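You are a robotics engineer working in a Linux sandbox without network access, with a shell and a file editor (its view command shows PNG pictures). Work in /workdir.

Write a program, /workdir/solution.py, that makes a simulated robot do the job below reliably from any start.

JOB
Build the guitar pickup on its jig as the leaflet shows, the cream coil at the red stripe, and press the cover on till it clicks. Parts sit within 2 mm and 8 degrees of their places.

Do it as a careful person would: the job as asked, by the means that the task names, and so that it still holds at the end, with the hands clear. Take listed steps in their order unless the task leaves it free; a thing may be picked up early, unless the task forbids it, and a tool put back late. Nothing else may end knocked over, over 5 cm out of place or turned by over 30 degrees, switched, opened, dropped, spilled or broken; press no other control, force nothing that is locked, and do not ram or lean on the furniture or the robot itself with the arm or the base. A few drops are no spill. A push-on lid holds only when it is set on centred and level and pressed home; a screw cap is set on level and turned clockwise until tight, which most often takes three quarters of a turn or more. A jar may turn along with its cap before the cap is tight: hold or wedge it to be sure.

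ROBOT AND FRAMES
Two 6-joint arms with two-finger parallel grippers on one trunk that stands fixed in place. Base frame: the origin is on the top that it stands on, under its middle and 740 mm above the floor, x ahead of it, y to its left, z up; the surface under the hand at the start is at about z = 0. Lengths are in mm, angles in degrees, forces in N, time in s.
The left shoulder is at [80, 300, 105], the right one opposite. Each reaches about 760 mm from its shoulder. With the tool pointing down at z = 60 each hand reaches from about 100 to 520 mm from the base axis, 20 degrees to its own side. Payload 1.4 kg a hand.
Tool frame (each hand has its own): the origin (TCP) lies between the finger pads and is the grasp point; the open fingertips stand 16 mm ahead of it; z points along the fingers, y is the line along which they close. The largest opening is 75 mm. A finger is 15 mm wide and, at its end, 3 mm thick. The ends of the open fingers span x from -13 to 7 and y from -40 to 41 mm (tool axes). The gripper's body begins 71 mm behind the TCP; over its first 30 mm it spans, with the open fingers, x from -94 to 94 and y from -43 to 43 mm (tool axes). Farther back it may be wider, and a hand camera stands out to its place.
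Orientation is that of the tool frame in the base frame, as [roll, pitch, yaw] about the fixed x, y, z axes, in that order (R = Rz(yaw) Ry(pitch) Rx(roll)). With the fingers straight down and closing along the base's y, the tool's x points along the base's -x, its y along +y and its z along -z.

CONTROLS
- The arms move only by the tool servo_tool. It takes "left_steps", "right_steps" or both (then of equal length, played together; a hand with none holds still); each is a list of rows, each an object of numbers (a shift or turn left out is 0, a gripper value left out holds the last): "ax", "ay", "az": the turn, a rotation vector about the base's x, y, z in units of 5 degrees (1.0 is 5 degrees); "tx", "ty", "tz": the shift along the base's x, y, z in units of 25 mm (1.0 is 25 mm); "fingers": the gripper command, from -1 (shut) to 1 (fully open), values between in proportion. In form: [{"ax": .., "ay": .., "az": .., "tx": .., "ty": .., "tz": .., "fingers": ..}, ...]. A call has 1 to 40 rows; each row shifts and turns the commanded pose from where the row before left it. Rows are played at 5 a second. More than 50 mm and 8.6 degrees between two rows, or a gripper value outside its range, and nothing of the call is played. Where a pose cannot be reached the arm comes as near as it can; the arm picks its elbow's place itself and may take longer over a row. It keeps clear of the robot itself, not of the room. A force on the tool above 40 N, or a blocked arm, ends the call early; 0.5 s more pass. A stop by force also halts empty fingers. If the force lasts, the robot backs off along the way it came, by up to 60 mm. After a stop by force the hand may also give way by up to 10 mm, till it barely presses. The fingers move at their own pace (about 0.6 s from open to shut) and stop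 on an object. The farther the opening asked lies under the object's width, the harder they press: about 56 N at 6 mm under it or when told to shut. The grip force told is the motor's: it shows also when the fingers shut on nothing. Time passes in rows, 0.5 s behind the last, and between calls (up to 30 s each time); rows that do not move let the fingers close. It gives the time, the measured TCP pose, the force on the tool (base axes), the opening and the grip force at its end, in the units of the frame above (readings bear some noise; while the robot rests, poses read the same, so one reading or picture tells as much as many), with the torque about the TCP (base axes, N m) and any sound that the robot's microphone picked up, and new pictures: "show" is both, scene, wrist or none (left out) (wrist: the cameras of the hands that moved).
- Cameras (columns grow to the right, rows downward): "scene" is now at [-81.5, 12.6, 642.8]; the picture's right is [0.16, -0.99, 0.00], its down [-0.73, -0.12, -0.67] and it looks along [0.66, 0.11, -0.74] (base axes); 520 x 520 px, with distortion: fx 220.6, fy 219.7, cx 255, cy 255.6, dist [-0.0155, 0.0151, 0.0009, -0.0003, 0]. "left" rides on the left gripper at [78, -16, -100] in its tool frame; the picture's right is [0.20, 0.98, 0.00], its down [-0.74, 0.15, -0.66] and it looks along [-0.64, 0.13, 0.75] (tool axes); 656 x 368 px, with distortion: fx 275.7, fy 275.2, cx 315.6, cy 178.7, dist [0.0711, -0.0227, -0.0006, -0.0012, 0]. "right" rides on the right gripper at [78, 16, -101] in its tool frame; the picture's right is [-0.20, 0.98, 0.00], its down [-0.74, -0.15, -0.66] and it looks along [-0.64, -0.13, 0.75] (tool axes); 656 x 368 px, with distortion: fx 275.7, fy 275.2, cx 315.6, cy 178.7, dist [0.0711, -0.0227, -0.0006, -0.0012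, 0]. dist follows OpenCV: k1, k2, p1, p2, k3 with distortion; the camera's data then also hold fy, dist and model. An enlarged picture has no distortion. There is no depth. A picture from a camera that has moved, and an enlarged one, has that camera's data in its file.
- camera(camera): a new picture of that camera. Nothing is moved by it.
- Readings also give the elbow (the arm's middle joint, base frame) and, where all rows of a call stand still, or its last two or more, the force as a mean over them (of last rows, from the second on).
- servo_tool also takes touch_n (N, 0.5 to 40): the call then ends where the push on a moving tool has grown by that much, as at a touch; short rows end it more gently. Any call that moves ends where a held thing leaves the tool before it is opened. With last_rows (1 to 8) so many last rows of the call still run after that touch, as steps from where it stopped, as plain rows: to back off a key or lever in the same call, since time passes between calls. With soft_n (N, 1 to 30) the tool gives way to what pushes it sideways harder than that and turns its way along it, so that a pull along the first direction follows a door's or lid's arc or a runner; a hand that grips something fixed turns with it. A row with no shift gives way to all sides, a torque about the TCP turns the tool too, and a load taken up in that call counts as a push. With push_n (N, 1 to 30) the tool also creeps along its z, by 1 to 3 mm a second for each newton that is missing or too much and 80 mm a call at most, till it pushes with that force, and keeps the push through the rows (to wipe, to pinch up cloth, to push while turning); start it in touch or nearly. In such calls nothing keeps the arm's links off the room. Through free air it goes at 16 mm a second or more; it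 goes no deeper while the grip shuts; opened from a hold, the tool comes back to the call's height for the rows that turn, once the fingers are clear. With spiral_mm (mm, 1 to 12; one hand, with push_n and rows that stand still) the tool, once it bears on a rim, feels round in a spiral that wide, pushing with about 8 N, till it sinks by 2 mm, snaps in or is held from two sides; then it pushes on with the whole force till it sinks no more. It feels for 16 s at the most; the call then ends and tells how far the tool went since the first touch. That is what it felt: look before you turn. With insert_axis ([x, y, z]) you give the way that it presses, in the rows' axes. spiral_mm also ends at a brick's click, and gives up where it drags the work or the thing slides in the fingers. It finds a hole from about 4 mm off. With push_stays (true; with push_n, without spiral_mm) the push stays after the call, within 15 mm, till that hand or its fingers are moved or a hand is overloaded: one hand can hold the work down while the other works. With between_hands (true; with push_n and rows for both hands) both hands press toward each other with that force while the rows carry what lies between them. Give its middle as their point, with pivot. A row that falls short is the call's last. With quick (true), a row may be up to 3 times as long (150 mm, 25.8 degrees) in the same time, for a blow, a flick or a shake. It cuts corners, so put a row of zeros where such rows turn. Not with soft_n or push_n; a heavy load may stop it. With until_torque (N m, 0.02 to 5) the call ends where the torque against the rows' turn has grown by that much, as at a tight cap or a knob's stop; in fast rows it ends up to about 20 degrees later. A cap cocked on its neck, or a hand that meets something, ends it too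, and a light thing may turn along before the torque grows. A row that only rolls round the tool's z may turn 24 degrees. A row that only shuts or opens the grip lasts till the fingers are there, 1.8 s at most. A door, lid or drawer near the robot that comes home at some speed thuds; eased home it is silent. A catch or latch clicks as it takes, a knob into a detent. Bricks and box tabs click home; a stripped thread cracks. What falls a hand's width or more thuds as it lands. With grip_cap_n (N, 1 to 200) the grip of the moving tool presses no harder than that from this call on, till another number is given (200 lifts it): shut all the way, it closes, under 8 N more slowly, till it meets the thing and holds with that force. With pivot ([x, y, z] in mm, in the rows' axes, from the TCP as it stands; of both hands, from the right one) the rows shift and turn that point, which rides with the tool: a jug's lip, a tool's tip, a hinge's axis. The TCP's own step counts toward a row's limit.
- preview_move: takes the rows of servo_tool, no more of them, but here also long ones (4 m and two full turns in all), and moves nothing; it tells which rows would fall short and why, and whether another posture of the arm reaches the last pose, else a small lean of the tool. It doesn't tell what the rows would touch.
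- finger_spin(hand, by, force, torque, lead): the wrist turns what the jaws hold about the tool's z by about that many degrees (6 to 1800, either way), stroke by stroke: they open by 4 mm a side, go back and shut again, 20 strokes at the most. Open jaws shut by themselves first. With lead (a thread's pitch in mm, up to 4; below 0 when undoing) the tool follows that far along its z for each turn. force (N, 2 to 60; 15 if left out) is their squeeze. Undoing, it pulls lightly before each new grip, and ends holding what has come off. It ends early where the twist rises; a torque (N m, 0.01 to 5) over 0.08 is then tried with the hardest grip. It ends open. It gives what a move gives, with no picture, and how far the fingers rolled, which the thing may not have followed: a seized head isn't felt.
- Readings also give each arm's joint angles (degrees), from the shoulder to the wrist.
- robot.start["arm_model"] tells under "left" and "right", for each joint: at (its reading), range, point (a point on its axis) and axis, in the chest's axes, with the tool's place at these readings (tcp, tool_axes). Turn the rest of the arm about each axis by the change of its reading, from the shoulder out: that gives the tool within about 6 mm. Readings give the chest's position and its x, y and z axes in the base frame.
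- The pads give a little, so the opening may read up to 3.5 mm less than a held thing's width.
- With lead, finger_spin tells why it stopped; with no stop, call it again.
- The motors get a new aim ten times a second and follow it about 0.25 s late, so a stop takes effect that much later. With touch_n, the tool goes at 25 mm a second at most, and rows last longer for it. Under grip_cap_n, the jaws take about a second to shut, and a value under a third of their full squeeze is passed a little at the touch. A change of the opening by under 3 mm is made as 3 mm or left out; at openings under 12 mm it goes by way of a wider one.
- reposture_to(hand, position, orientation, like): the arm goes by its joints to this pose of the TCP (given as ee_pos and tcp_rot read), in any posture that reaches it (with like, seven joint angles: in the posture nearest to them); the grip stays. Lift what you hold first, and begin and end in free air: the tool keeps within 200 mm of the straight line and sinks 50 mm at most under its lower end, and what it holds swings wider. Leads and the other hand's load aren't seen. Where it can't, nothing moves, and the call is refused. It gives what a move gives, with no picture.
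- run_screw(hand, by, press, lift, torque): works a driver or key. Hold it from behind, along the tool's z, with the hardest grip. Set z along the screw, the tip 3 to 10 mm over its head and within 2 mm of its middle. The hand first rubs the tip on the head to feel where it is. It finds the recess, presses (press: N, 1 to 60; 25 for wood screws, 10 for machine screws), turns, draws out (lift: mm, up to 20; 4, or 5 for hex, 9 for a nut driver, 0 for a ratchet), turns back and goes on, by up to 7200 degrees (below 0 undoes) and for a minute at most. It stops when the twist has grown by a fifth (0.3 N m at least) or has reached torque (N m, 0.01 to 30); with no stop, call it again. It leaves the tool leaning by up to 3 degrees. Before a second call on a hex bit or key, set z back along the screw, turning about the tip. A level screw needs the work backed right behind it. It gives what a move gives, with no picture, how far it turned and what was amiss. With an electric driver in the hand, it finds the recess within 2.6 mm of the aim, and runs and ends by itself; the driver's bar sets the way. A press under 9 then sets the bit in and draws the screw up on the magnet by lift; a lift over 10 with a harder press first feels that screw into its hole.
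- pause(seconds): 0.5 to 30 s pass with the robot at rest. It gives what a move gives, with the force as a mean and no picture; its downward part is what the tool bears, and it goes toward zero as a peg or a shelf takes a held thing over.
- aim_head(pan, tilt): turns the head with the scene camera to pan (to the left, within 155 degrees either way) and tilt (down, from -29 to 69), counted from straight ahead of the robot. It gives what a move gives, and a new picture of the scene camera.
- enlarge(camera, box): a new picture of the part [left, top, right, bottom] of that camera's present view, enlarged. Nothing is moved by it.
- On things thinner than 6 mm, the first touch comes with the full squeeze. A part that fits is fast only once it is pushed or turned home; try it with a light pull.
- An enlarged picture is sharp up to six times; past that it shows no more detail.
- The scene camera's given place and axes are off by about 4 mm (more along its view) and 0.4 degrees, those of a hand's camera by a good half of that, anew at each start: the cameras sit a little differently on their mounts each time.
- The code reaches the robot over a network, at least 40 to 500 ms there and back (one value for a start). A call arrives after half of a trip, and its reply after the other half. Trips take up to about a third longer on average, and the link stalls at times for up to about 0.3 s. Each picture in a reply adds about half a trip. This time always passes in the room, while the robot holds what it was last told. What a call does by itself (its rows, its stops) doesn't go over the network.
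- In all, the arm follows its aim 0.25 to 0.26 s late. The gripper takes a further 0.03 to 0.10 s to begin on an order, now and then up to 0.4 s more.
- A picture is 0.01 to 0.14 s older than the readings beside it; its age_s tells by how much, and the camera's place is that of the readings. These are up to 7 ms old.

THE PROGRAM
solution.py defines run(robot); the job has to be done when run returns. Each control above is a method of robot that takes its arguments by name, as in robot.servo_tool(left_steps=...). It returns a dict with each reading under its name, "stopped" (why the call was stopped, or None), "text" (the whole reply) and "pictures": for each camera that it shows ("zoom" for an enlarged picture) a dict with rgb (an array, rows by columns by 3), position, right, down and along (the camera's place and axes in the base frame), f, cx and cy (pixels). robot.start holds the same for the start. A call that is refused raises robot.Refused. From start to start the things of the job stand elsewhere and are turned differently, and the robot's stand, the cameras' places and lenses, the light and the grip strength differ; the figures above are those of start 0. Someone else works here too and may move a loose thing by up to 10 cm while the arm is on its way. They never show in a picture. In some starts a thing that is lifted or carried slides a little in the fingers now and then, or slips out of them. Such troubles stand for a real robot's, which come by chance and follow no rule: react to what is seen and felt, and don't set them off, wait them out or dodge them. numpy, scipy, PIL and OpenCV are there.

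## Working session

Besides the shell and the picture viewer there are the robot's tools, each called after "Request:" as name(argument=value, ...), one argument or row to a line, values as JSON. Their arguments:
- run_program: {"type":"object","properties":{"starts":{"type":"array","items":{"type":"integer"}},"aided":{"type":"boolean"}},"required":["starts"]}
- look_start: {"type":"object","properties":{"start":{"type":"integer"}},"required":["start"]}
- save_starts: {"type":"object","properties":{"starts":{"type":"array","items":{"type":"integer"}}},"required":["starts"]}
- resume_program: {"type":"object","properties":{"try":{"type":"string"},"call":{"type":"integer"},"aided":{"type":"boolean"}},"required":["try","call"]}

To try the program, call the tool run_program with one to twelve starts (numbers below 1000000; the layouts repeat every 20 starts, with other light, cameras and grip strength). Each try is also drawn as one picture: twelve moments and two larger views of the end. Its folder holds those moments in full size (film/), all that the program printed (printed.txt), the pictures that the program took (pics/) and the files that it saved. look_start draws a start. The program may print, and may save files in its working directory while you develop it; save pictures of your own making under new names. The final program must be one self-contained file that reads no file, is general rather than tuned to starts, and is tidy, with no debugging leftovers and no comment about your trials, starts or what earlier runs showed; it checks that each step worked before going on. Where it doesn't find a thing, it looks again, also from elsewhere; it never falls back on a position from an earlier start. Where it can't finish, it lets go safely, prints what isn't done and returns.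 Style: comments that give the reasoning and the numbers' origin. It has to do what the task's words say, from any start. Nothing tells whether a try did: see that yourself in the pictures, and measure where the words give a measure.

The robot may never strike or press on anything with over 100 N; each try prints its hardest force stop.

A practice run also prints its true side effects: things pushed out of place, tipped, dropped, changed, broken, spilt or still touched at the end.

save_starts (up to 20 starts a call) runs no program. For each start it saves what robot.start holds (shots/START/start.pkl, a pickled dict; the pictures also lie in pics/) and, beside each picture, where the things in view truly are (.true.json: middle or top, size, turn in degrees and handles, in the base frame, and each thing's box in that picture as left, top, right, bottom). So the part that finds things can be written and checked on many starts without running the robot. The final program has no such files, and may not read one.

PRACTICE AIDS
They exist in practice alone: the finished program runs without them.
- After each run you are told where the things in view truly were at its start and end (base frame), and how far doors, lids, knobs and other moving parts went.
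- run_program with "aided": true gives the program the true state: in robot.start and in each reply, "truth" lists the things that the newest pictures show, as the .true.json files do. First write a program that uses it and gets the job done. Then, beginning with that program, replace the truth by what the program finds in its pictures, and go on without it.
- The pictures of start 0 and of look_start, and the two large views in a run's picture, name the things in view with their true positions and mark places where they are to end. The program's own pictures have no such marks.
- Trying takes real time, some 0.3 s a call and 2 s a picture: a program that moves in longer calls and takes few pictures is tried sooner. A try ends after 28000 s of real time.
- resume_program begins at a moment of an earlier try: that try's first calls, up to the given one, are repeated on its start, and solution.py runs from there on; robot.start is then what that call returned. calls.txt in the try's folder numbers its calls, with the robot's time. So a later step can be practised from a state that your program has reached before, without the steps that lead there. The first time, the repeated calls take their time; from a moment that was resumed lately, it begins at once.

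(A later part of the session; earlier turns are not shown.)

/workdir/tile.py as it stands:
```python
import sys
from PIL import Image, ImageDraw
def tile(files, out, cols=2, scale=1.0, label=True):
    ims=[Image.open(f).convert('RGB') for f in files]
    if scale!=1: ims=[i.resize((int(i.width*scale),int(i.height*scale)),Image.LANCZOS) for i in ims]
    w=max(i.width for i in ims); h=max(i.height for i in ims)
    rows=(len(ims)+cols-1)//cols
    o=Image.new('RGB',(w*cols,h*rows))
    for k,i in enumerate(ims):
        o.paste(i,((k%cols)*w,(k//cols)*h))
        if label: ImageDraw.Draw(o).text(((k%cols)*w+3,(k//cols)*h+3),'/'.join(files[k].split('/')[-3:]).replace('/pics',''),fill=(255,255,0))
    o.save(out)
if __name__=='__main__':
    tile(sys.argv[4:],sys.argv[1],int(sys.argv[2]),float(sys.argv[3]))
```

```bash
cd /workdir; head -58 runs/005_start0/printed.txt | cut -c1-170; ls runs/005_start0/pics | grep png | tr '\n' ' '
```

```text
/workdir/runs/005_start0 True 2 1798099662.4835086
pic scene [355, 195, 435, 275] real 0.77
left cmd [350 325  80] got [351.0, 321.3, 75.3] roterr [-0.5  1.3  0.1] F [4.6, -1.1, 0.3] None t 1.8 real 1.50
t: 1.8
left_ee_pos: [351.0, 321.3, 75.3]
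left_tcp_rot: [-179.5, -1.3, -179.9]
left_force: [4.6, -1.1, 0.3]
left_mean force: [4.35, -0.23, 0.4]
left_moment: [0.0, 0.05, 0.05]
left_grip_width: 75.1
left_finger_force: 0.0
left_joint angles: [-3.8, 16.0, 0.0, 97.9, 67.4, 89.6, -3.7]
left_elbow: [152.1, 306.1, 358.8]
right_ee_pos: [398.0, -294.3, 122.7]
right_tcp_rot: [179.4, -1.0, 179.7]
right_force: [-0.4, 0.2, -0.1]
right_mean force: [-0.26, 0.33, -0.02]
right_moment: [0.03, -0.04, 0.01]
right_grip_width: 75.1
right_finger_force: 0.1
right_joint angles: [0.5, 25.8, 0.0, 73.6, 81.7, 89.4, 0.9]
right_elbow: [195.1, -298.8, 343.1]
left joints allow a turn about the tool's z of: [120.0, -130.0]
chest position: [0.1, -0.1, 105.1]
chest axes: [[1.0, 0.0, 0.0], [0.0, 1.0, 0.0], [0.0, 0.0, 1.0]]
head pan, tilt: [9.1, 48.1]
pic left [216, 0, 416, 150] real 0.68
left cmd [375 325  70] got [369.8, 322.5, 70.7] roterr [-0.5  0.3  0.1] F [-4.8, -1.1, -1.5] None t 3.5 real 1.34
pic left [216, 30, 416, 180] real 0.65
left cmd [350 300  70] got [348.5, 299.2, 66.8] roterr [-0.4  0.9  0.8] F [3.4, -0.7, -0.2] None t 8.0 real 2.64
pic left [216, 30, 416, 180] real 0.63
left cmd [320  80  80] got [319.4, 80.8, 81.3] roterr [-0.9  0.  -0.5] F [-2.7, 4.0, -2.0] None t 11.0 real 2.21
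pic left [166, 0, 466, 200] real 0.59
pic scene [200, 220, 300, 320] real 0.60
left cmd [320  80  80] got [318.2, 77.0, 76.4] roterr [ 0.1  1.1 -0.9] F [3.4, -3.0, 0.6] None t 15.8 real 2.83
pic left [166, 0, 466, 200] real 0.65
pic scene [200, 220, 300, 320] real 0.65
left cmd [320.5  80.   80. ] got [318.2, 77.1, 76.4] roterr [ 0.1  1.1 -0.8] F [3.3, -2.9, 1.1] None t 17.5 real 0.57
left cmd [321.  80.  80.] got [318.4, 77.2, 76.3] roterr [ 0.1  1.1 -0.8] F [3.8, -2.8, 1.6] None t 18.7 real 0.54
left cmd [321.5  80.   80. ] got [318.9, 78.1, 76.2] roterr [ 0.1  1.1 -0.7] F [1.9, -3.0, 0.9] None t 19.9 real 0.56
left cmd [322.  80.  80.] got [318.9, 78.2, 76.3] roterr [ 0.1  1.1 -0.7] F [2.5, -3.0, 0.7] None t 21.2 real 0.55
left cmd [323.  80.  80.] got [318.9, 78.4, 76.3] roterr [ 0.1  1.1 -0.6] F [1.0, -1.3, -0.7] None t 22.4 real 0.81
left cmd [324.  80.  80.] got [319.4, 79.1, 76.2] roterr [ 0.1  1.1 -0.5] F [-1.6, 0.9, -2.2] None t 23.6 real 0.55
left cmd [325.  80.  80.] got [319.6, 79.2, 76.3] roterr [ 0.1  1.1 -0.5] F [-1.9, 0.4, -1.9] None t 24.9 real 0.55
left cmd [324.  80.  80.] got [319.8, 79.0, 76.3] roterr [ 0.1  1.1 -0.5] F [0.5, -1.6, -1.4] None t 26.1 real 0.56
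left cmd [323.  80.  80.] got [319.8, 79.0, 76.4] roterr [ 0.1  1.  -0.5] F [0.7, -0.6, -0.7] None t 27.3 real 0.55
left cmd [322.  80.  80.] got [319.8, 78.8, 76.5] roterr [ 0.1  1.  -0.5] F [1.8, -0.7, 0.9] None t 28.6 real 0.84
left cmd [321.  80.  80.] got [319.5, 78.7, 76.6] roterr [ 0.1  1.  -0.5] F [2.1, -1.0, -0.7] None t 29.8 real 0.57
left cmd [320.  80.  80.] got [319.6, 78.8, 76.7] roterr [ 0.1  1.  -0.5] F [4.0, -2.6, 1.0] None t 31.0 real 0.58
left cmd [320.   80.5  80. ] got [319.6, 78.9, 76.7] roterr [ 0.1  1.  -0.5] F [2.3, -2.8, 1.0] None t 32.2 real 0.70
left cmd [320.  81.  80.] got [319.3, 79.3, 76.2] roterr [ 0.1  1.1 -0.5] F [3.7, -3.5, 0.6] None t 33.5 real 0.62
left cmd [320.   81.5  80. ] got [319.2, 79.3, 76.2] roterr [ 0.1  1.1 -0.5] F [4.1, -2.6, 1.1] None t 34.7 real 0.91
left cmd [320.  82.  80.] got [319.1, 79.6, 76.1] roterr [ 0.1  1.1 -0.4] F [3.7, -4.3, 1.3] None t 35.9 real 0.61
left cmd [320.  83.  80.] got [318.2, 80.2, 74.8] roterr [ 0.3  1.3 -0.4] F [4.4, -4.9, 1.2] None t 37.1 real 0.64
left cmd [320.  84.  80.] got [318.0, 80.6, 74.5] roterr [ 0.3  1.3 -0.4] F [4.3, -3.8, 0.8] None t 38.4 real 0.61
left cmd [320.  85.  80.] got [318.3, 81.4, 75.6] roterr [ 0.2  1.2 -0.3] F [4.2, -3.5, 0.5] None t 39.6 real 0.59
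left cmd [320.  84.  80.] got [318.2, 81.5, 75.4] roterr [ 0.2  1.2 -0.3] F [3.0, -3.4, 0.7] None t 40.8 real 0.85
left cmd [320.  83.  80.] got [318.1, 81.5, 75.4] roterr [ 0.2  1.2 -0.3] F [3.4, -2.5, 0.6] None t 42.1 real 0.55
000_left.png 000_right.png 000_scene.png 001_zoom.png 002_left.png 003_zoom.png 004_left.png 005_zoom.png 006_left.png 008_zoom.png 009_left.png 009_scene.png 010_zoom.png 011_zoom.png 012_left.png 012_scene.png 013_zoom.png 014_zoom.png 
```

```bash
cd /workdir; P=runs/005_start0/pics; python3 tile.py pics/t.png 3 1 $P/002_left.png $P/004_left.png $P/006_left.png $P/003_zoom.png $P/005_zoom.png $P/008_zoom.png $P/009_left.png $P/010_zoom.png $P/012_left.png; python3 tile.py pics/t2.png 3 1 $P/001_zoom.png $P/011_zoom.png $P/014_zoom.png; cat $P/008_zoom.json
```

```text
{"position": [333.3, 378.4, 166.9], "right": [0.9768, 0.2135, -0.0158], "down": [0.1708, -0.7325, 0.659], "along": [0.1291, -0.6464, -0.752], "f": 697.5, "cx": 326.7, "cy": 369.6, "age_s": 0.023}
```

View /workdir/pics/t.png

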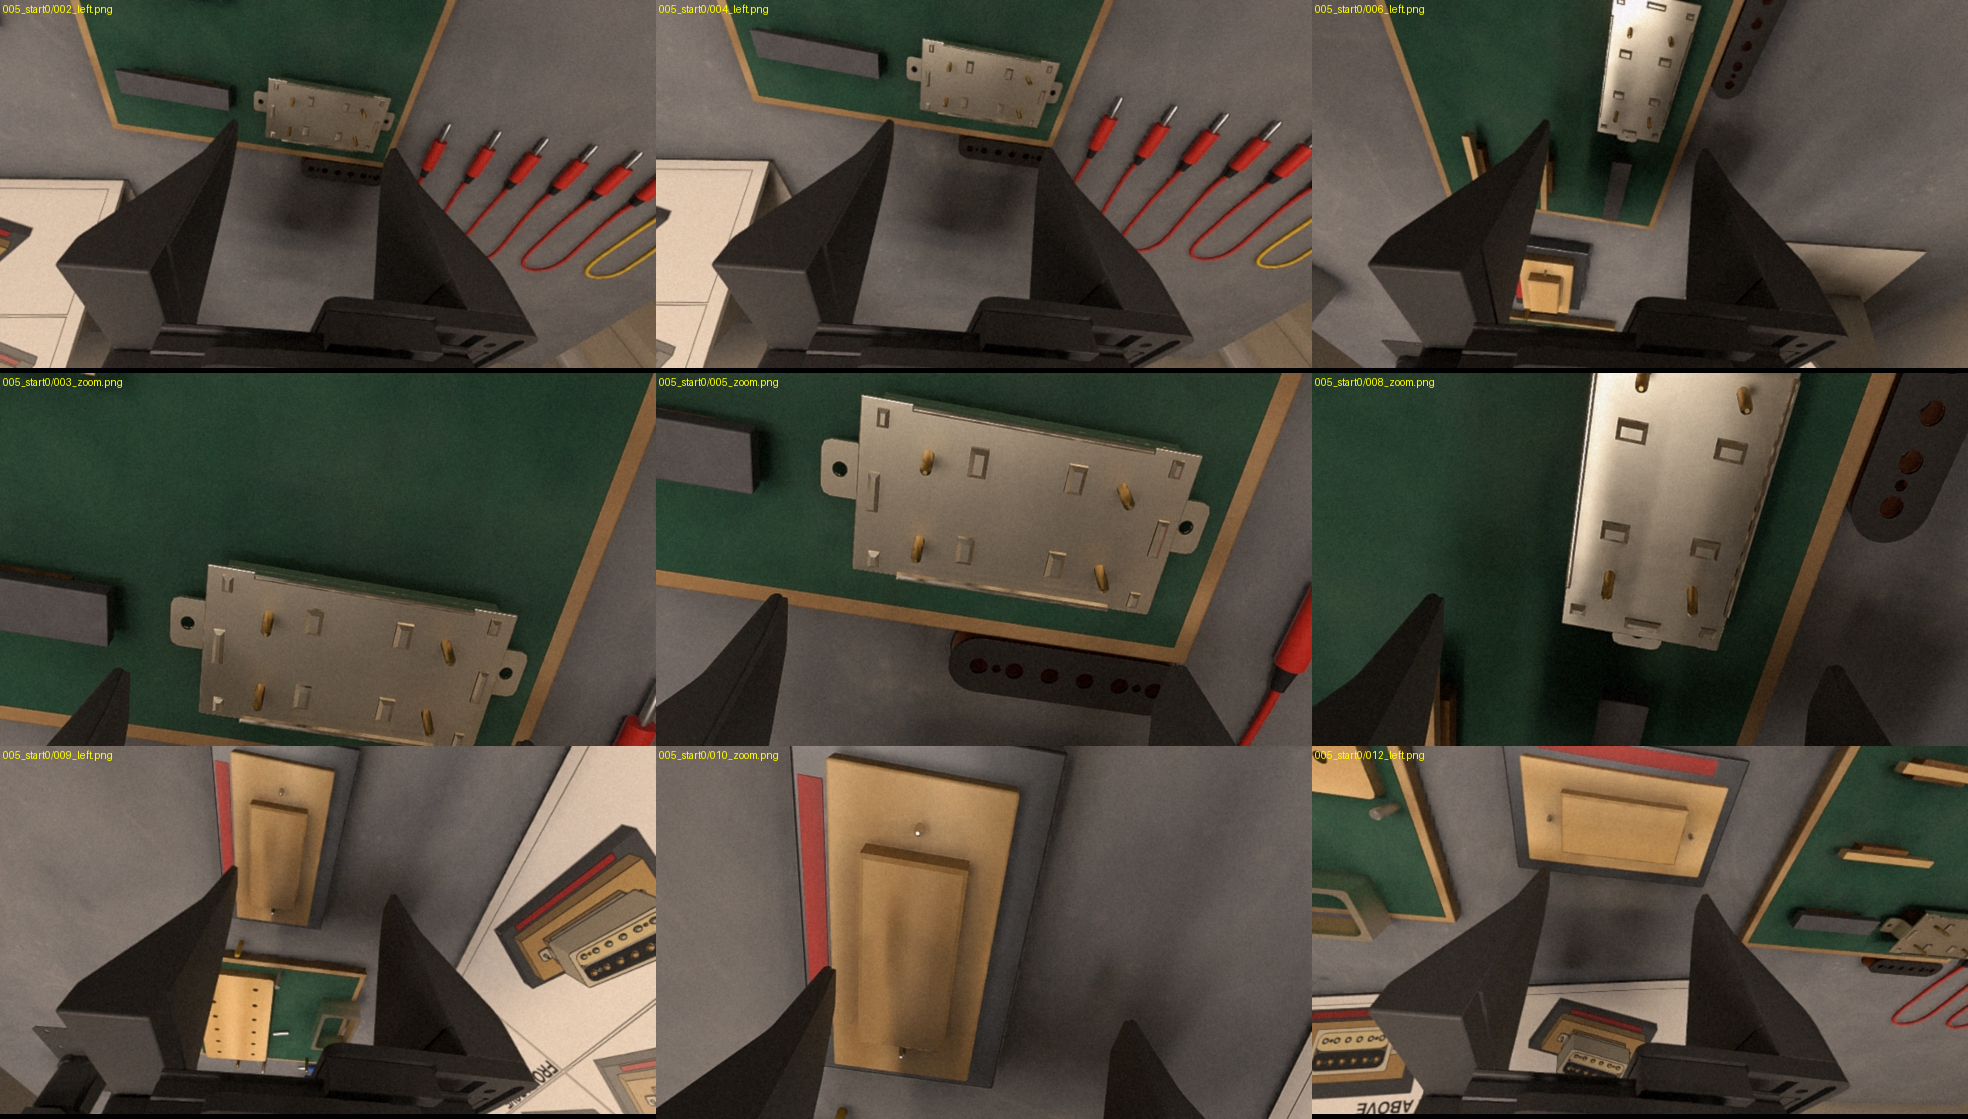

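View /workdir/pics/t2.png

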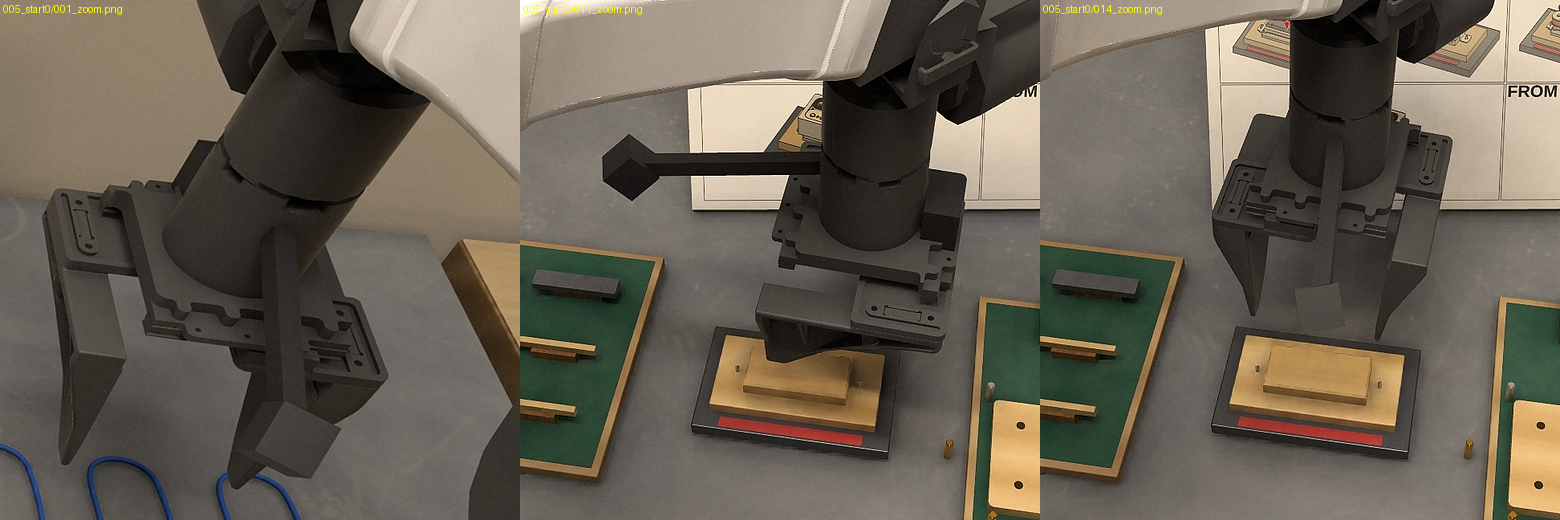

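```bash
cd /workdir; mkdir -p dev; cat > dev/k0.py <<'EOF'
import pickle, numpy as np
from scipy.spatial.transform import Rotation as Rot
np.set_printoptions(precision=2,suppress=True,linewidth=160)
S=pickle.load(open('shots/0/start.pkl','rb'))
L=pickle.load(open('runs/005_start0/log.pkl','rb'))
m=S['arm_model']['left']; J=[0,1,3,4,5,6]
def fk(q):
    R=np.eye(3);t=np.zeros(3)
    for k,j in enumerate(J):
        a=np.array(m['axis'][j]);a/=np.linalg.norm(a);p=np.array(m['point'][j])
        Rj=Rot.from_rotvec(a*np.radians(q[k]-m['at'][j])).as_matrix()
        t=t+R@(p-Rj@p);R=R@Rj
    return R@np.array(m['tcp'])+t+np.array([0,0,105]),R@np.array(m['tool_axes']).T
for r in L:
    if 'left_joint angles' in r and 'left_mean force' in r:
        q=np.array(r['left_joint angles'])[J];p,R=fk(q)
        Rr=Rot.from_euler('xyz',r['left_tcp_rot'],degrees=True).as_matrix()
        print(q,p-r['left_ee_pos'],Rot.from_matrix(R@Rr.T).as_rotvec(degrees=True))
        if r['t']>22:break
print(L[1].keys()); print(L[0].keys())
for s in (1,5,7): print(pickle.load(open(f'shots/{s}/start.pkl','rb'))['arm_model']['right'])
EOF
python3 dev/k0.py; python3 -c "import cv2,scipy,numpy;print(cv2.__version__,scipy.__version__,numpy.__version__)"; pip list 2>/dev/null | head -30; which gcc g++ cc
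```

```text
[-3.8 16.  97.9 67.4 89.6 -3.7] [ 0.01 -0.27 -0.12] [ 0.01 -0.03 -0.  ]
[-3.8 19.3 94.3 66.7 89.6 -3.7] [ 0.07 -0.22  0.34] [ 0.08 -0.03 -0.  ]
[  8.5   6.7 110.7  63.4  89.5 -80.7] [-0.    0.05  0.43] [ 0.03 -0.03  0.01]
[ 45.1  21.3  89.   69.1  89.3 -45.3] [-0.06  0.33  0.03] [-0.03  0.07  0.1 ]
[36.3 24.5 86.  70.5 89.4 35.3] [-0.3  -0.07 -0.06] [-0.01  0.06 -0.09]
[36.2 24.5 86.1 70.4 89.4 35.4] [ 0.04  0.23 -0.5 ] [-0.01  0.06  0.01]
[36.2 24.5 86.1 70.4 89.4 35.4] [-0.16  0.13 -0.4 ] [-0.01  0.06  0.01]
[36.1 24.5 86.1 70.4 89.4 35.4] [-0.27 -0.31 -0.3 ] [-0.01  0.06  0.01]
[36.  24.4 86.1 70.4 89.5 35.4] [0.33 0.24 0.11] [ 0.01 -0.08  0.1 ]
[36.  24.4 86.1 70.4 89.5 35.4] [0.33 0.04 0.11] [ 0.01 -0.08  0.  ]
dict_keys(['stopped', 'text', 't', 'left_ee_pos', 'left_tcp_rot', 'left_force', 'left_mean force', 'left_moment', 'left_grip_width', 'left_finger_force', 'left_joint angles', 'left_elbow', 'right_ee_pos', 'right_tcp_rot', 'right_force', 'right_mean force', 'right_moment', 'right_grip_width', 'right_finger_force', 'right_joint angles', 'right_elbow', "left joints allow a turn about the tool's z of", 'chest position', 'chest axes', 'head pan, tilt', 'pictures'])
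dict_keys(['stopped', 'text', '6.44 times; it has an f, cx and cy of its own', 'pictures'])
{'at': [0.55, 25.91, 0.0, 73.64, 81.55, 89.38, 0.71], 'range': [[-148.0, 173.0], [-88.0, 118.0], [0.0, 0.0], [2.0, 175.0], [-88.0, 88.0], [2.0, 178.0], [-118.0, 118.0]], 'point': [[60.0, -300.0, -40.9], [80.0, -299.8, 0.0], [80.0, -299.8, 0.0], [195.4, -298.7, 237.5], [446.9, -296.2, 256.0], [485.0, -295.9, 181.3], [444.8, -295.9, 146.7]], 'axis': [[0.0, 0.0, 1.0], [-0.0096, 1.0, 0.0], [0.0, 0.0, 0.0], [-0.0096, 1.0, 0.0], [-0.0096, 1.0, 0.0], [-0.9998, -0.0096, 0.0192], [-0.0193, 0.0107, -0.9998]], 'slides': [False, False, False, False, False, False, False], 'tcp': [398.3, -294.4, 16.6], 'tool_axes': [[-0.9998, 0.0027, 0.0193], [0.0029, 0.9999, 0.0106], [-0.0193, 0.0107, -0.9998]]}
{'at': [-62.43, 22.19, 0.0, 79.77, 78.1, 90.49, -61.45], 'range': [[-148.0, 173.0], [-88.0, 118.0], [0.0, 0.0], [2.0, 175.0], [-88.0, 88.0], [2.0, 178.0], [-118.0, 118.0]], 'point': [[60.0, -300.0, -40.9], [69.3, -317.7, 0.0], [69.3, -317.7, 0.0], [115.4, -406.1, 244.5], [232.1, -629.6, 252.4], [250.3, -664.6, 178.4], [231.7, -629.7, 143.1]], 'axis': [[0.0, 0.0, 1.0], [0.8865, 0.4628, 0.0], [0.0, 0.0, 0.0], [0.8865, 0.4628, 0.0], [0.8865, 0.4628, 0.0], [-0.4628, 0.8865, 0.001], [-0.0081, -0.0031, -1.0]], 'slides': [False, False, False, False, False, False, False], 'tcp': [186.7, -629.3, 12.5], 'tool_axes': [[-0.9998, 0.0172, 0.0081], [0.0172, 0.9998, -0.0032], [-0.0081, -0.0031, -1.0]]}
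{'at': [0.42, 25.81, 0.0, 73.53, 81.71, 89.47, 0.73], 'range': [[-148.0, 173.0], [-88.0, 118.0], [0.0, 0.0], [2.0, 175.0], [-88.0, 88.0], [2.0, 178.0], [-118.0, 118.0]], 'point': [[60.0, -300.0, -40.9], [80.0, -299.8, 0.0], [80.0, -299.8, 0.0], [194.9, -299.0, 237.7], [446.4, -297.2, 257.1], [484.5, -296.9, 182.4], [444.4, -296.9, 147.9]], 'axis': [[0.0, 0.0, 1.0], [-0.0073, 1.0, 0.0], [0.0, 0.0, 0.0], [-0.0073, 1.0, 0.0], [-0.0073, 1.0, 0.0], [-0.9998, -0.0073, 0.0183], [-0.0184, 0.0091, -0.9998]], 'slides': [False, False, False, False, False, False, False], 'tcp': [398.0, -295.4, 17.7], 'tool_axes': [[-0.9998, 0.0055, 0.0185], [0.0056, 0.9999, 0.009], [-0.0184, 0.0091, -0.9998]]}
4.12.0 1.16.1 2.3.5which: no gcc in (/usr/local/sbin:/usr/local/bin:/usr/sbin:/usr/bin:/sbin:/bin)
which: no g++ in (/usr/local/sbin:/usr/local/bin:/usr/sbin:/usr/bin:/sbin:/bin)
which: no cc in (/usr/local/sbin:/usr/local/bin:/usr/sbin:/usr/bin:/sbin:/bin)
```

```bash
cd /workdir; cat > dev/kin0.py <<'EOF'
import numpy as np, time, pickle
from scipy.spatial.transform import Rotation as Rot
np.set_printoptions(precision=2,suppress=True,linewidth=170)
J=[0,1,3,4,5,6]
def rv(w):
    return Rot.from_rotvec(w).as_matrix()
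def lg(R): return Rot.from_matrix(R).as_rotvec()
def pose(R=np.eye(3),p=(0,0,0)):
    T=np.eye(4);T[:3,:3]=R;T[:3,3]=p;return T
def down(yaw): return Rot.from_euler("xyz",[180,0,180+yaw],degrees=True).as_matrix()
class Arm:
    def __init__(s,robot,h,start=None):
        s.robot=robot;s.h=h;S=start or robot.start
        m=S['arm_model'][h]
        s.ax=np.array(m['axis'])[J];s.ax/=np.linalg.norm(s.ax,axis=1)[:,None]
        s.pt=np.array(m['point'])[J]+[0,0,105];s.q0=np.array(m['at'])[J];s.lim=np.array(m['range'])[J]
        s.T0=pose(Rot.from_matrix(np.array(m['tool_axes']).T).as_matrix(),np.array(m['tcp'])+[0,0,105])
        s.read(S);s.cmd=s.T.copy();s.log=[]
    def fk(s,q,jac=False):
        T=np.eye(4);A=[];P=[]
        for k in range(6):
            A.append(T[:3,:3]@s.ax[k]);P.append(T[:3,:3]@s.pt[k]+T[:3,3])
            R=rv(s.ax[k]*np.radians(q[k]-s.q0[k]));T=T@pose(R,s.pt[k]-R@s.pt[k])
        T=T@s.T0
        if not jac:return T
        A=np.array(A);return T,np.vstack([np.cross(A,T[:3,3]-np.array(P)).T,A.T])*np.pi/180
    def ik(s,T,q):
        q=np.array(q,float)
        for i in range(30):
            F,Jc=s.fk(q,True);e=np.r_[T[:3,3]-F[:3,3],lg(T[:3,:3]@F[:3,:3].T)]
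            d=np.linalg.solve(Jc,e);q+=d*min(1,20/max(1e-9,abs(d).max()))
            if abs(d).max()<1e-4:break
        return q
    def read(s,r):
        s.T=pose(Rot.from_euler('xyz',r[s.h+'_tcp_rot'],degrees=True).as_matrix(),r[s.h+'_ee_pos'])
        s.q=s.ik(s.T,np.array(r[s.h+'_joint angles'])[J]);s.r=r
    def rows(s,T,n,fingers=None):
        d=T[:3,3]-s.cmd[:3,3];w=np.degrees(lg(T[:3,:3]@s.cmd[:3,:3].T))
        if n is None: n=int(max(1,np.ceil(np.linalg.norm(d)/30),np.ceil(np.linalg.norm(w)/7)))
        row=dict(tx=d[0]/25/n,ty=d[1]/25/n,tz=d[2]/25/n,ax=w[0]/5/n,ay=w[1]/5/n,az=w[2]/5/n)
        if fingers is not None: row['fingers']=fingers
        s.cmd=T.copy();return [row]*n
    def go(s,T,n=None,hold=0,fingers=None,**kw):
        r=s.robot.servo_tool(**{s.h+'_steps':s.rows(T,n,fingers)+[{}]*hold},**kw);s.read(r);return r
    def err(s): return s.q-s.ik(s.cmd,s.q)
EOF
cat > solution.py <<'EOF'
import sys; sys.path.insert(0,'/workdir/dev')
from kin0 import *
def run(robot):
    for h,sg in (('left',1),('right',-1)):
        a=Arm(robot,h)
        for p,yaw in (([230,300*sg,110],0),([300,0,110],-60*sg)):
            a.go(pose(down(yaw),p)); q0=a.ik(a.cmd,a.q); print(h,'q0',q0)
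            for amp,n in ((2,1),(2,6),(1.2,1)):
                for s in (1,-1):
                    r=a.go(a.fk(q0+s*amp*np.array([1,1,1,1,1,1])),n=n); e=a.err()
                    if amp==2 and n==6:
                        r=robot.pause(seconds=2);a.read(r)
                        Jc=a.fk(a.q,True)[1]*180/np.pi
                        print(amp,n,s,e,'creep',a.err()-e,'tau',Jc.T@np.r_[np.array(r[h+'_mean force'])/1000,r[h+'_moment']])
                    else: print(amp,n,s,e)
        a.go(pose(down(0),[300,300*sg,120]))
    print('END')
EOF
```

```text
(no output)
```

Request:
run_program(
  starts=[0,21],
)

```text
start 0: the program crashed; ended at 3 s after 3 calls; force stops 0; side effects: none; picture: runs/006_start0/film.png
truly, at the start (base frame, mm): pickup baseplate middle [350.0, 325.0, 29.0], turned -90.0 degrees; bar magnet middle [350.0, 240.0, 23.0], turned -90.0 degrees; maple spacer middle [300.0, 240.0, 23.0], turned -90.0 degrees; maple spacer middle [255.0, 240.0, 23.0], turned -90.0 degrees; cream coil bobbin middle [230.0, 359.0, 18.0], turned -18.0 degrees; black coil bobbin middle [400.0, 349.0, 6.0], turned -90.0 degrees; gold pole piece middle [397.0, -208.0, 9.0], turned -20.0 degrees; open pickup cover middle [374.0, -106.0, 22.0], turned -91.0 degrees; blue mini plug middle [374.0, -288.0, 5.0], turned 90.0 degrees; blue mini plug middle [374.0, -322.0, 5.0], turned 90.0 degrees; blue mini plug middle [374.0, -252.0, 5.0], turned 90.0 degrees; blue harness lead middle [449.0, -270.0, 2.0]; blue mini plug middle [374.0, -358.0, 5.0], turned 90.0 degrees; blue harness lead middle [449.0, -340.0, 2.0]; coil parts board middle [305.0, 285.0, 14.0], turned -90.0 degrees; blue mini plug middle [374.0, -392.0, 5.0], turned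 90.0 degrees
truly, at the end (base frame, mm): pickup baseplate middle [350.0, 325.0, 29.0], turned -90.0 degrees; bar magnet middle [350.0, 240.0, 23.0], turned -90.0 degrees; maple spacer middle [300.0, 240.0, 23.0], turned -90.0 degrees; maple spacer middle [255.0, 240.0, 23.0], turned -90.0 degrees; cream coil bobbin middle [230.0, 359.0, 18.0], turned -18.0 degrees; black coil bobbin middle [400.0, 349.0, 6.0], turned -90.0 degrees; gold pole piece middle [397.0, -208.0, 9.0], turned -20.0 degrees; open pickup cover middle [374.0, -106.0, 22.0], turned -91.0 degrees; blue mini plug middle [374.0, -288.0, 5.0], turned 90.0 degrees; blue mini plug middle [374.0, -322.0, 5.0], turned 90.0 degrees; blue mini plug middle [374.0, -252.0, 5.0], turned 90.0 degrees; coil parts board middle [305.0, 285.0, 14.0], turned -90.0 degrees; blue harness lead middle [449.0, -270.0, 2.0]; blue mini plug middle [374.0, -358.0, 5.0], turned 90.0 degrees; blue harness lead middle [449.0, -340.0, 2.0]; blue mini plug middle [374.0, -392.0, 5.0], turned 90.0 degrees
left q0 [  0.01 -12.68 119.24  73.44  90.     0.01]
2 1 1 [-0.27 -0.78 -0.58 -0.6  -0.71 -0.47]
Traceback (most recent call last):
  File "solution.py", line 10, in run
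    r=a.go(a.fk(q0+s*amp*np.array([1,1,1,1,1,1])),n=n); e=a.err()
  File "/workdir/dev/kin0.py", line 44, in go
    r=s.robot.servo_tool(**{s.h+'_steps':s.rows(T,n,fingers)+[{}]*hold},**kw);s.read(r);return r
Refused: row 1 steps farther than a row can; nothing moved

start 21: the program crashed; ended at 4 s after 3 calls; force stops 0; side effects: none; picture: runs/006_start21/film.png
truly, at the start (base frame, mm): pickup baseplate middle [350.0, 225.0, 29.0], turned -90.0 degrees; bar magnet middle [350.0, 140.0, 23.0], turned -90.0 degrees; maple spacer middle [300.0, 140.0, 23.0], turned -90.0 degrees; maple spacer middle [255.0, 140.0, 23.0], turned -90.0 degrees; cream coil bobbin middle [222.0, 152.0, 18.0], turned 107.0 degrees; black coil bobbin middle [404.0, 96.0, 14.0], turned -169.0 degrees; silver pole piece middle [360.0, -323.0, 9.0], turned -135.0 degrees; silver pole piece middle [401.0, -144.0, 9.0], turned -148.0 degrees; gold pole piece middle [388.0, -294.0, 21.0], turned 80.0 degrees; open pickup cover middle [400.0, -217.0, 20.0], turned 40.0 degrees; red mini plug middle [374.0, 312.0, 5.0], turned 90.0 degrees; red mini plug middle [374.0, 348.0, 5.0], turned 90.0 degrees; red harness lead middle [449.0, 330.0, 2.0]; blue mini plug middle [374.0, -352.0, 5.0], turned 90.0 degrees; red mini plug middle [374.0, 382.0, 5.0], turned 90.0 degrees; blue harness lead middle [449.0, -370.0, 2.0]
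truly, at the end (base frame, mm): pickup baseplate middle [350.0, 225.0, 29.0], turned -90.0 degrees; bar magnet middle [350.0, 140.0, 23.0], turned -90.0 degrees; maple spacer middle [300.0, 140.0, 23.0], turned -90.0 degrees; maple spacer middle [255.0, 140.0, 23.0], turned -90.0 degrees; cream coil bobbin middle [222.0, 152.0, 18.0], turned 107.0 degrees; black coil bobbin middle [404.0, 96.0, 14.0], turned -169.0 degrees; silver pole piece middle [360.0, -323.0, 9.0], turned -135.0 degrees; silver pole piece middle [401.0, -144.0, 9.0], turned -148.0 degrees; gold pole piece middle [388.0, -294.0, 21.0], turned 80.0 degrees; open pickup cover middle [400.0, -217.0, 20.0], turned 40.0 degrees; blue mini plug middle [374.0, -352.0, 5.0], turned 90.0 degrees; blue harness lead middle [449.0, -370.0, 2.0]; blue mini plug middle [374.0, -388.0, 5.0], turned 90.0 degrees; pole piece board middle [305.0, -225.0, 10.0], turned -90.0 degrees; coil parts board middle [305.0, 185.0, 14.0], turned -90.0 degrees; blue mini plug middle [374.0, -422.0, 5.0], turned 90.0 degrees
left q0 [ -0.   -12.68 119.23  73.44  90.    -0.01]
2 1 1 [-0.59 -0.89 -0.54 -0.64 -0.77 -0.99]
Traceback (most recent call last):
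  File "solution.py", line 10, in run
    r=a.go(a.fk(q0+s*amp*np.array([1,1,1,1,1,1])),n=n); e=a.err()
  File "/workdir/dev/kin0.py", line 44, in go
    r=s.robot.servo_tool(**{s.h+'_steps':s.rows(T,n,fingers)+[{}]*hold},**kw);s.read(r);return r
Refused: row 1 steps farther than a row can; nothing moved
```

```bash
cd /workdir; cat runs/006_start0/printed.txt; grep -E "^2 6|q0" runs/006_start21/printed.txt; ls -la --time-style=full-iso runs/006_start*/{solution.py,printed.txt,film.png}
```

```text
left q0 [  0.01 -12.68 119.24  73.44  90.     0.01]
2 1 1 [-0.27 -0.78 -0.58 -0.6  -0.71 -0.47]
Traceback (most recent call last):
  File "solution.py", line 10, in run
    r=a.go(a.fk(q0+s*amp*np.array([1,1,1,1,1,1])),n=n); e=a.err()
  File "/workdir/dev/kin0.py", line 44, in go
    r=s.robot.servo_tool(**{s.h+'_steps':s.rows(T,n,fingers)+[{}]*hold},**kw);s.read(r);return r
Refused: row 1 steps farther than a row can; nothing moved
left q0 [ -0.   -12.68 119.23  73.44  90.    -0.01]
    r=a.go(a.fk(q0+s*amp*np.array([1,1,1,1,1,1])),n=n); e=a.err()
-rw-r--r-- 1 agent agent 681666 1970-01-01 00:00:00.000000000 +0000 runs/006_start0/film.png
-rw-r--r-- 1 agent agent    847 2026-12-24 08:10:49.595340164 +0000 runs/006_start0/printed.txt
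-rw-r--r-- 1 agent agent    835 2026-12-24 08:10:46.939948036 +0000 runs/006_start0/solution.py
-rw-r--r-- 1 agent agent 708428 1970-01-01 00:00:00.000000000 +0000 runs/006_start21/film.png
-rw-r--r-- 1 agent agent    847 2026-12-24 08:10:50.867340218 +0000 runs/006_start21/printed.txt
-rw-r--r-- 1 agent agent    835 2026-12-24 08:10:47.873924134 +0000 runs/006_start21/solution.py
```

```bash
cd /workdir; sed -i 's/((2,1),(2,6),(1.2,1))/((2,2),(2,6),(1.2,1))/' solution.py
```

```text
(no output)
```

Request:
run_program(
  starts=[0,21],
  aided=true,
)

```text
start 0: the program crashed; ended at 13 s after 8 calls; force stops 0; side effects: none; picture: runs/007_start0/film.png
truly, at the start (base frame, mm): pickup baseplate middle [350.0, 325.0, 29.0], turned -90.0 degrees; bar magnet middle [350.0, 240.0, 23.0], turned -90.0 degrees; maple spacer middle [300.0, 240.0, 23.0], turned -90.0 degrees; maple spacer middle [255.0, 240.0, 23.0], turned -90.0 degrees; cream coil bobbin middle [230.0, 359.0, 18.0], turned -18.0 degrees; black coil bobbin middle [400.0, 349.0, 6.0], turned -90.0 degrees; gold pole piece middle [397.0, -208.0, 9.0], turned -20.0 degrees; open pickup cover middle [374.0, -106.0, 22.0], turned -91.0 degrees; blue mini plug middle [374.0, -288.0, 5.0], turned 90.0 degrees; blue mini plug middle [374.0, -322.0, 5.0], turned 90.0 degrees; blue mini plug middle [374.0, -252.0, 5.0], turned 90.0 degrees; blue harness lead middle [449.0, -270.0, 2.0]; blue mini plug middle [374.0, -358.0, 5.0], turned 90.0 degrees; blue harness lead middle [449.0, -340.0, 2.0]; coil parts board middle [305.0, 285.0, 14.0], turned -90.0 degrees; blue mini plug middle [374.0, -392.0, 5.0], turned 90.0 degrees
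truly, at the end (base frame, mm): pickup baseplate middle [350.0, 325.0, 29.0], turned -90.0 degrees; bar magnet middle [350.0, 240.0, 23.0], turned -90.0 degrees; maple spacer middle [300.0, 240.0, 23.0], turned -90.0 degrees; maple spacer middle [255.0, 240.0, 23.0], turned -90.0 degrees; cream coil bobbin middle [230.0, 359.0, 18.0], turned -18.0 degrees; black coil bobbin middle [400.0, 349.0, 6.0], turned -90.0 degrees; gold pole piece middle [397.0, -208.0, 9.0], turned -20.0 degrees; open pickup cover middle [374.0, -106.0, 22.0], turned -91.0 degrees; blue mini plug middle [374.0, -288.0, 5.0], turned 90.0 degrees; blue mini plug middle [374.0, -322.0, 5.0], turned 90.0 degrees; coil parts board middle [305.0, 285.0, 14.0], turned -90.0 degrees; blue mini plug middle [374.0, -252.0, 5.0], turned 90.0 degrees; blue harness lead middle [449.0, -270.0, 2.0]; blue mini plug middle [374.0, -358.0, 5.0], turned 90.0 degrees; blue harness lead middle [449.0, -340.0, 2.0]; blue mini plug middle [374.0, -392.0, 5.0], turned 90.0 degrees
left q0 [  0.01 -12.68 119.24  73.44  90.     0.01]
2 2 1 [-0.45 -0.75 -0.56 -0.56 -0.8  -0.55]
2 2 -1 [0.36 0.43 0.62 0.76 1.1  0.66]
2 6 1 [-0.47 -0.29 -0.69 -0.68 -0.71 -0.57] creep [0.05 0.01 0.04 0.05 0.19 0.15] tau [-0.21 -0.28 -0.37  0.03  0.16 -0.06]
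2 6 -1 [0.69 1.02 0.72 0.58 0.83 0.89] creep [-0.13  0.02 -0.06 -0.15 -0.33 -0.43] tau [ 0.21  0.29  0.34 -0.15 -0.17  0.09]
Traceback (most recent call last):
  File "solution.py", line 10, in run
    r=a.go(a.fk(q0+s*amp*np.array([1,1,1,1,1,1])),n=n); e=a.err()
  File "/workdir/dev/kin0.py", line 44, in go
    r=s.robot.servo_tool(**{s.h+'_steps':s.rows(T,n,fingers)+[{}]*hold},**kw);s.read(r);return r
Refused: row 1 steps farther than a row can; nothing moved

start 21: the program crashed; ended at 15 s after 8 calls; force stops 0; side effects: none; picture: runs/007_start21/film.png
truly, at the start (base frame, mm): pickup baseplate middle [350.0, 225.0, 29.0], turned -90.0 degrees; bar magnet middle [350.0, 140.0, 23.0], turned -90.0 degrees; maple spacer middle [300.0, 140.0, 23.0], turned -90.0 degrees; maple spacer middle [255.0, 140.0, 23.0], turned -90.0 degrees; cream coil bobbin middle [222.0, 152.0, 18.0], turned 107.0 degrees; black coil bobbin middle [404.0, 96.0, 14.0], turned -169.0 degrees; silver pole piece middle [360.0, -323.0, 9.0], turned -135.0 degrees; silver pole piece middle [401.0, -144.0, 9.0], turned -148.0 degrees; gold pole piece middle [388.0, -294.0, 21.0], turned 80.0 degrees; open pickup cover middle [400.0, -217.0, 20.0], turned 40.0 degrees; red mini plug middle [374.0, 312.0, 5.0], turned 90.0 degrees; red mini plug middle [374.0, 348.0, 5.0], turned 90.0 degrees; red harness lead middle [449.0, 330.0, 2.0]; blue mini plug middle [374.0, -352.0, 5.0], turned 90.0 degrees; red mini plug middle [374.0, 382.0, 5.0], turned 90.0 degrees; blue harness lead middle [449.0, -370.0, 2.0]
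truly, at the end (base frame, mm): pickup baseplate middle [350.0, 225.0, 29.0], turned -90.0 degrees; bar magnet middle [350.0, 140.0, 23.0], turned -90.0 degrees; maple spacer middle [300.0, 140.0, 23.0], turned -90.0 degrees; maple spacer middle [255.0, 140.0, 23.0], turned -90.0 degrees; cream coil bobbin middle [222.0, 152.0, 18.0], turned 107.0 degrees; black coil bobbin middle [404.0, 96.0, 14.0], turned -169.0 degrees; silver pole piece middle [360.0, -323.0, 9.0], turned -135.0 degrees; silver pole piece middle [401.0, -144.0, 9.0], turned -148.0 degrees; gold pole piece middle [388.0, -294.0, 21.0], turned 80.0 degrees; open pickup cover middle [400.0, -217.0, 20.0], turned 40.0 degrees; blue mini plug middle [374.0, -352.0, 5.0], turned 90.0 degrees; blue harness lead middle [449.0, -370.0, 2.0]; blue mini plug middle [374.0, -388.0, 5.0], turned 90.0 degrees; pole piece board middle [305.0, -225.0, 10.0], turned -90.0 degrees; coil parts board middle [305.0, 185.0, 14.0], turned -90.0 degrees; red mini plug middle [374.0, 312.0, 5.0], turned 90.0 degrees
left q0 [ -0.   -12.68 119.23  73.44  90.    -0.01]
2 2 1 [-0.75 -0.93 -0.47 -0.68 -0.68 -0.85]
2 2 -1 [ 0.08 -0.01  1.1   0.64  0.76  0.19]
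2 6 1 [-0.51 -0.7  -0.55 -0.62 -0.49 -0.72] creep [0.11 0.01 0.04 0.06 0.08 0.21] tau [-0.21 -0.22 -0.34  0.05  0.24 -0.1 ]
2 6 -1 [0.42 0.75 0.88 0.7  0.82 0.73] creep [-0.02  0.06 -0.15 -0.01 -0.2  -0.02] tau [ 0.25  0.38  0.5  -0.02 -0.22  0.1 ]
Traceback (most recent call last):
  File "solution.py", line 10, in run
    r=a.go(a.fk(q0+s*amp*np.array([1,1,1,1,1,1])),n=n); e=a.err()
  File "/workdir/dev/kin0.py", line 44, in go
    r=s.robot.servo_tool(**{s.h+'_steps':s.rows(T,n,fingers)+[{}]*hold},**kw);s.read(r);return r
Refused: row 1 steps farther than a row can; nothing moved
```

```bash
cd /workdir; cat runs/007_start0/printed.txt; grep -E "^2 6|q0" runs/007_start21/printed.txt; ls -la --time-style=full-iso runs/007_start*/{solution.py,printed.txt}
```

```text
left q0 [  0.01 -12.68 119.24  73.44  90.     0.01]
2 2 1 [-0.45 -0.75 -0.56 -0.56 -0.8  -0.55]
2 2 -1 [0.36 0.43 0.62 0.76 1.1  0.66]
2 6 1 [-0.47 -0.29 -0.69 -0.68 -0.71 -0.57] creep [0.05 0.01 0.04 0.05 0.19 0.15] tau [-0.21 -0.28 -0.37  0.03  0.16 -0.06]
2 6 -1 [0.69 1.02 0.72 0.58 0.83 0.89] creep [-0.13  0.02 -0.06 -0.15 -0.33 -0.43] tau [ 0.21  0.29  0.34 -0.15 -0.17  0.09]
Traceback (most recent call last):
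  File "solution.py", line 10, in run
    r=a.go(a.fk(q0+s*amp*np.array([1,1,1,1,1,1])),n=n); e=a.err()
  File "/workdir/dev/kin0.py", line 44, in go
    r=s.robot.servo_tool(**{s.h+'_steps':s.rows(T,n,fingers)+[{}]*hold},**kw);s.read(r);return r
Refused: row 1 steps farther than a row can; nothing moved
left q0 [ -0.   -12.68 119.23  73.44  90.    -0.01]
2 6 1 [-0.51 -0.7  -0.55 -0.62 -0.49 -0.72] creep [0.11 0.01 0.04 0.06 0.08 0.21] tau [-0.21 -0.22 -0.34  0.05  0.24 -0.1 ]
2 6 -1 [0.42 0.75 0.88 0.7  0.82 0.73] creep [-0.02  0.06 -0.15 -0.01 -0.2  -0.02] tau [ 0.25  0.38  0.5  -0.02 -0.22  0.1 ]
    r=a.go(a.fk(q0+s*amp*np.array([1,1,1,1,1,1])),n=n); e=a.err()
-rw-r--r-- 1 agent agent 1135 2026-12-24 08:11:28.431341802 +0000 runs/007_start0/printed.txt
-rw-r--r-- 1 agent agent  835 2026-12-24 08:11:20.973096328 +0000 runs/007_start0/solution.py
-rw-r--r-- 1 agent agent 1141 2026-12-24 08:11:29.559341850 +0000 runs/007_start21/printed.txt
-rw-r--r-- 1 agent agent  835 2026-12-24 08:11:21.595542453 +0000 runs/007_start21/solution.py
```

```bash
cd /workdir; cat > solution.py <<'EOF'
import sys; sys.path.insert(0,'/workdir/dev')
from kin0 import *
def run(robot):
    out={}
    rng=np.random.default_rng(0)
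    for h,sg in (('left',1),):
        a=Arm(robot,h)
        a.go(pose(down(-60*sg),[300,0,100])); q0=a.ik(a.cmd,a.q)
        pat=np.array([1,1,-1,1,1,1.])
        tr=[]
        seq=list(np.arange(0,1.81,.15))+list(np.arange(1.65,-1.21,-.15))+list(np.arange(-1.05,1.21,.15))
        for c in seq:
            r=a.go(a.fk(q0+c*pat),n=1); tr.append(np.r_[c,(a.q-q0)*pat])
        out['ramp']=np.array(tr)
        for name,amps,k in (('d1',[1.3,-1.2,1.1,-1,.9,-.8,.7,-.6,.5,-.4,0],1),('d2',[1.0,-.9,.8,-.7,.6,-.5,.4,0],2),('d3',[.7,-.7,.7,-.7,.6,-.6,.6,-.6,.5,-.5,.5,-.5,0],1)):
            E=[]
            for i in range(6):
                qt=q0+rng.uniform(-1,1,6)
                rows=a.rows(a.fk(qt),2)
                for c in amps: rows+=a.rows(a.fk(qt+c*pat),1)+[{}]*(k-1)
                r=robot.servo_tool(**{h+'_steps':rows});a.read(r)
                E.append(np.r_[a.err(),a.T[:3,3]-a.cmd[:3,3]])
            print(name);print(np.array(E))
    pickle.dump(out,open('out.pkl','wb'))
    print('.\n'*1500)
EOF
cat > dev/plot.py <<'EOF'
import numpy as np, cv2
def plot(series,w=300,h=260,title=''):
    im=np.full((h,w,3),255,np.uint8)
    X=np.concatenate([s[0] for s in series]);Y=np.concatenate([s[1] for s in series])
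    x0,x1,y0,y1=X.min(),X.max(),Y.min(),Y.max()
    C=[(200,0,0),(0,0,200),(0,150,0),(150,0,150),(0,150,150),(0,0,0)]
    for k,(x,y) in enumerate(series):
        P=np.c_[20+(x-x0)/(x1-x0+1e-9)*(w-30),h-20-(y-y0)/(y1-y0+1e-9)*(h-40)].astype(np.int32)
        cv2.polylines(im,[P],False,C[k%6],1,cv2.LINE_AA)
        for p in P: cv2.circle(im,tuple(map(int,p)),2,C[k%6],-1)
    cv2.putText(im,f'{title} x[{x0:.2f},{x1:.2f}] y[{y0:.2f},{y1:.2f}]',(3,12),0,.38,(0,0,0),1)
    return im
EOF
```

```text
(no output)
```

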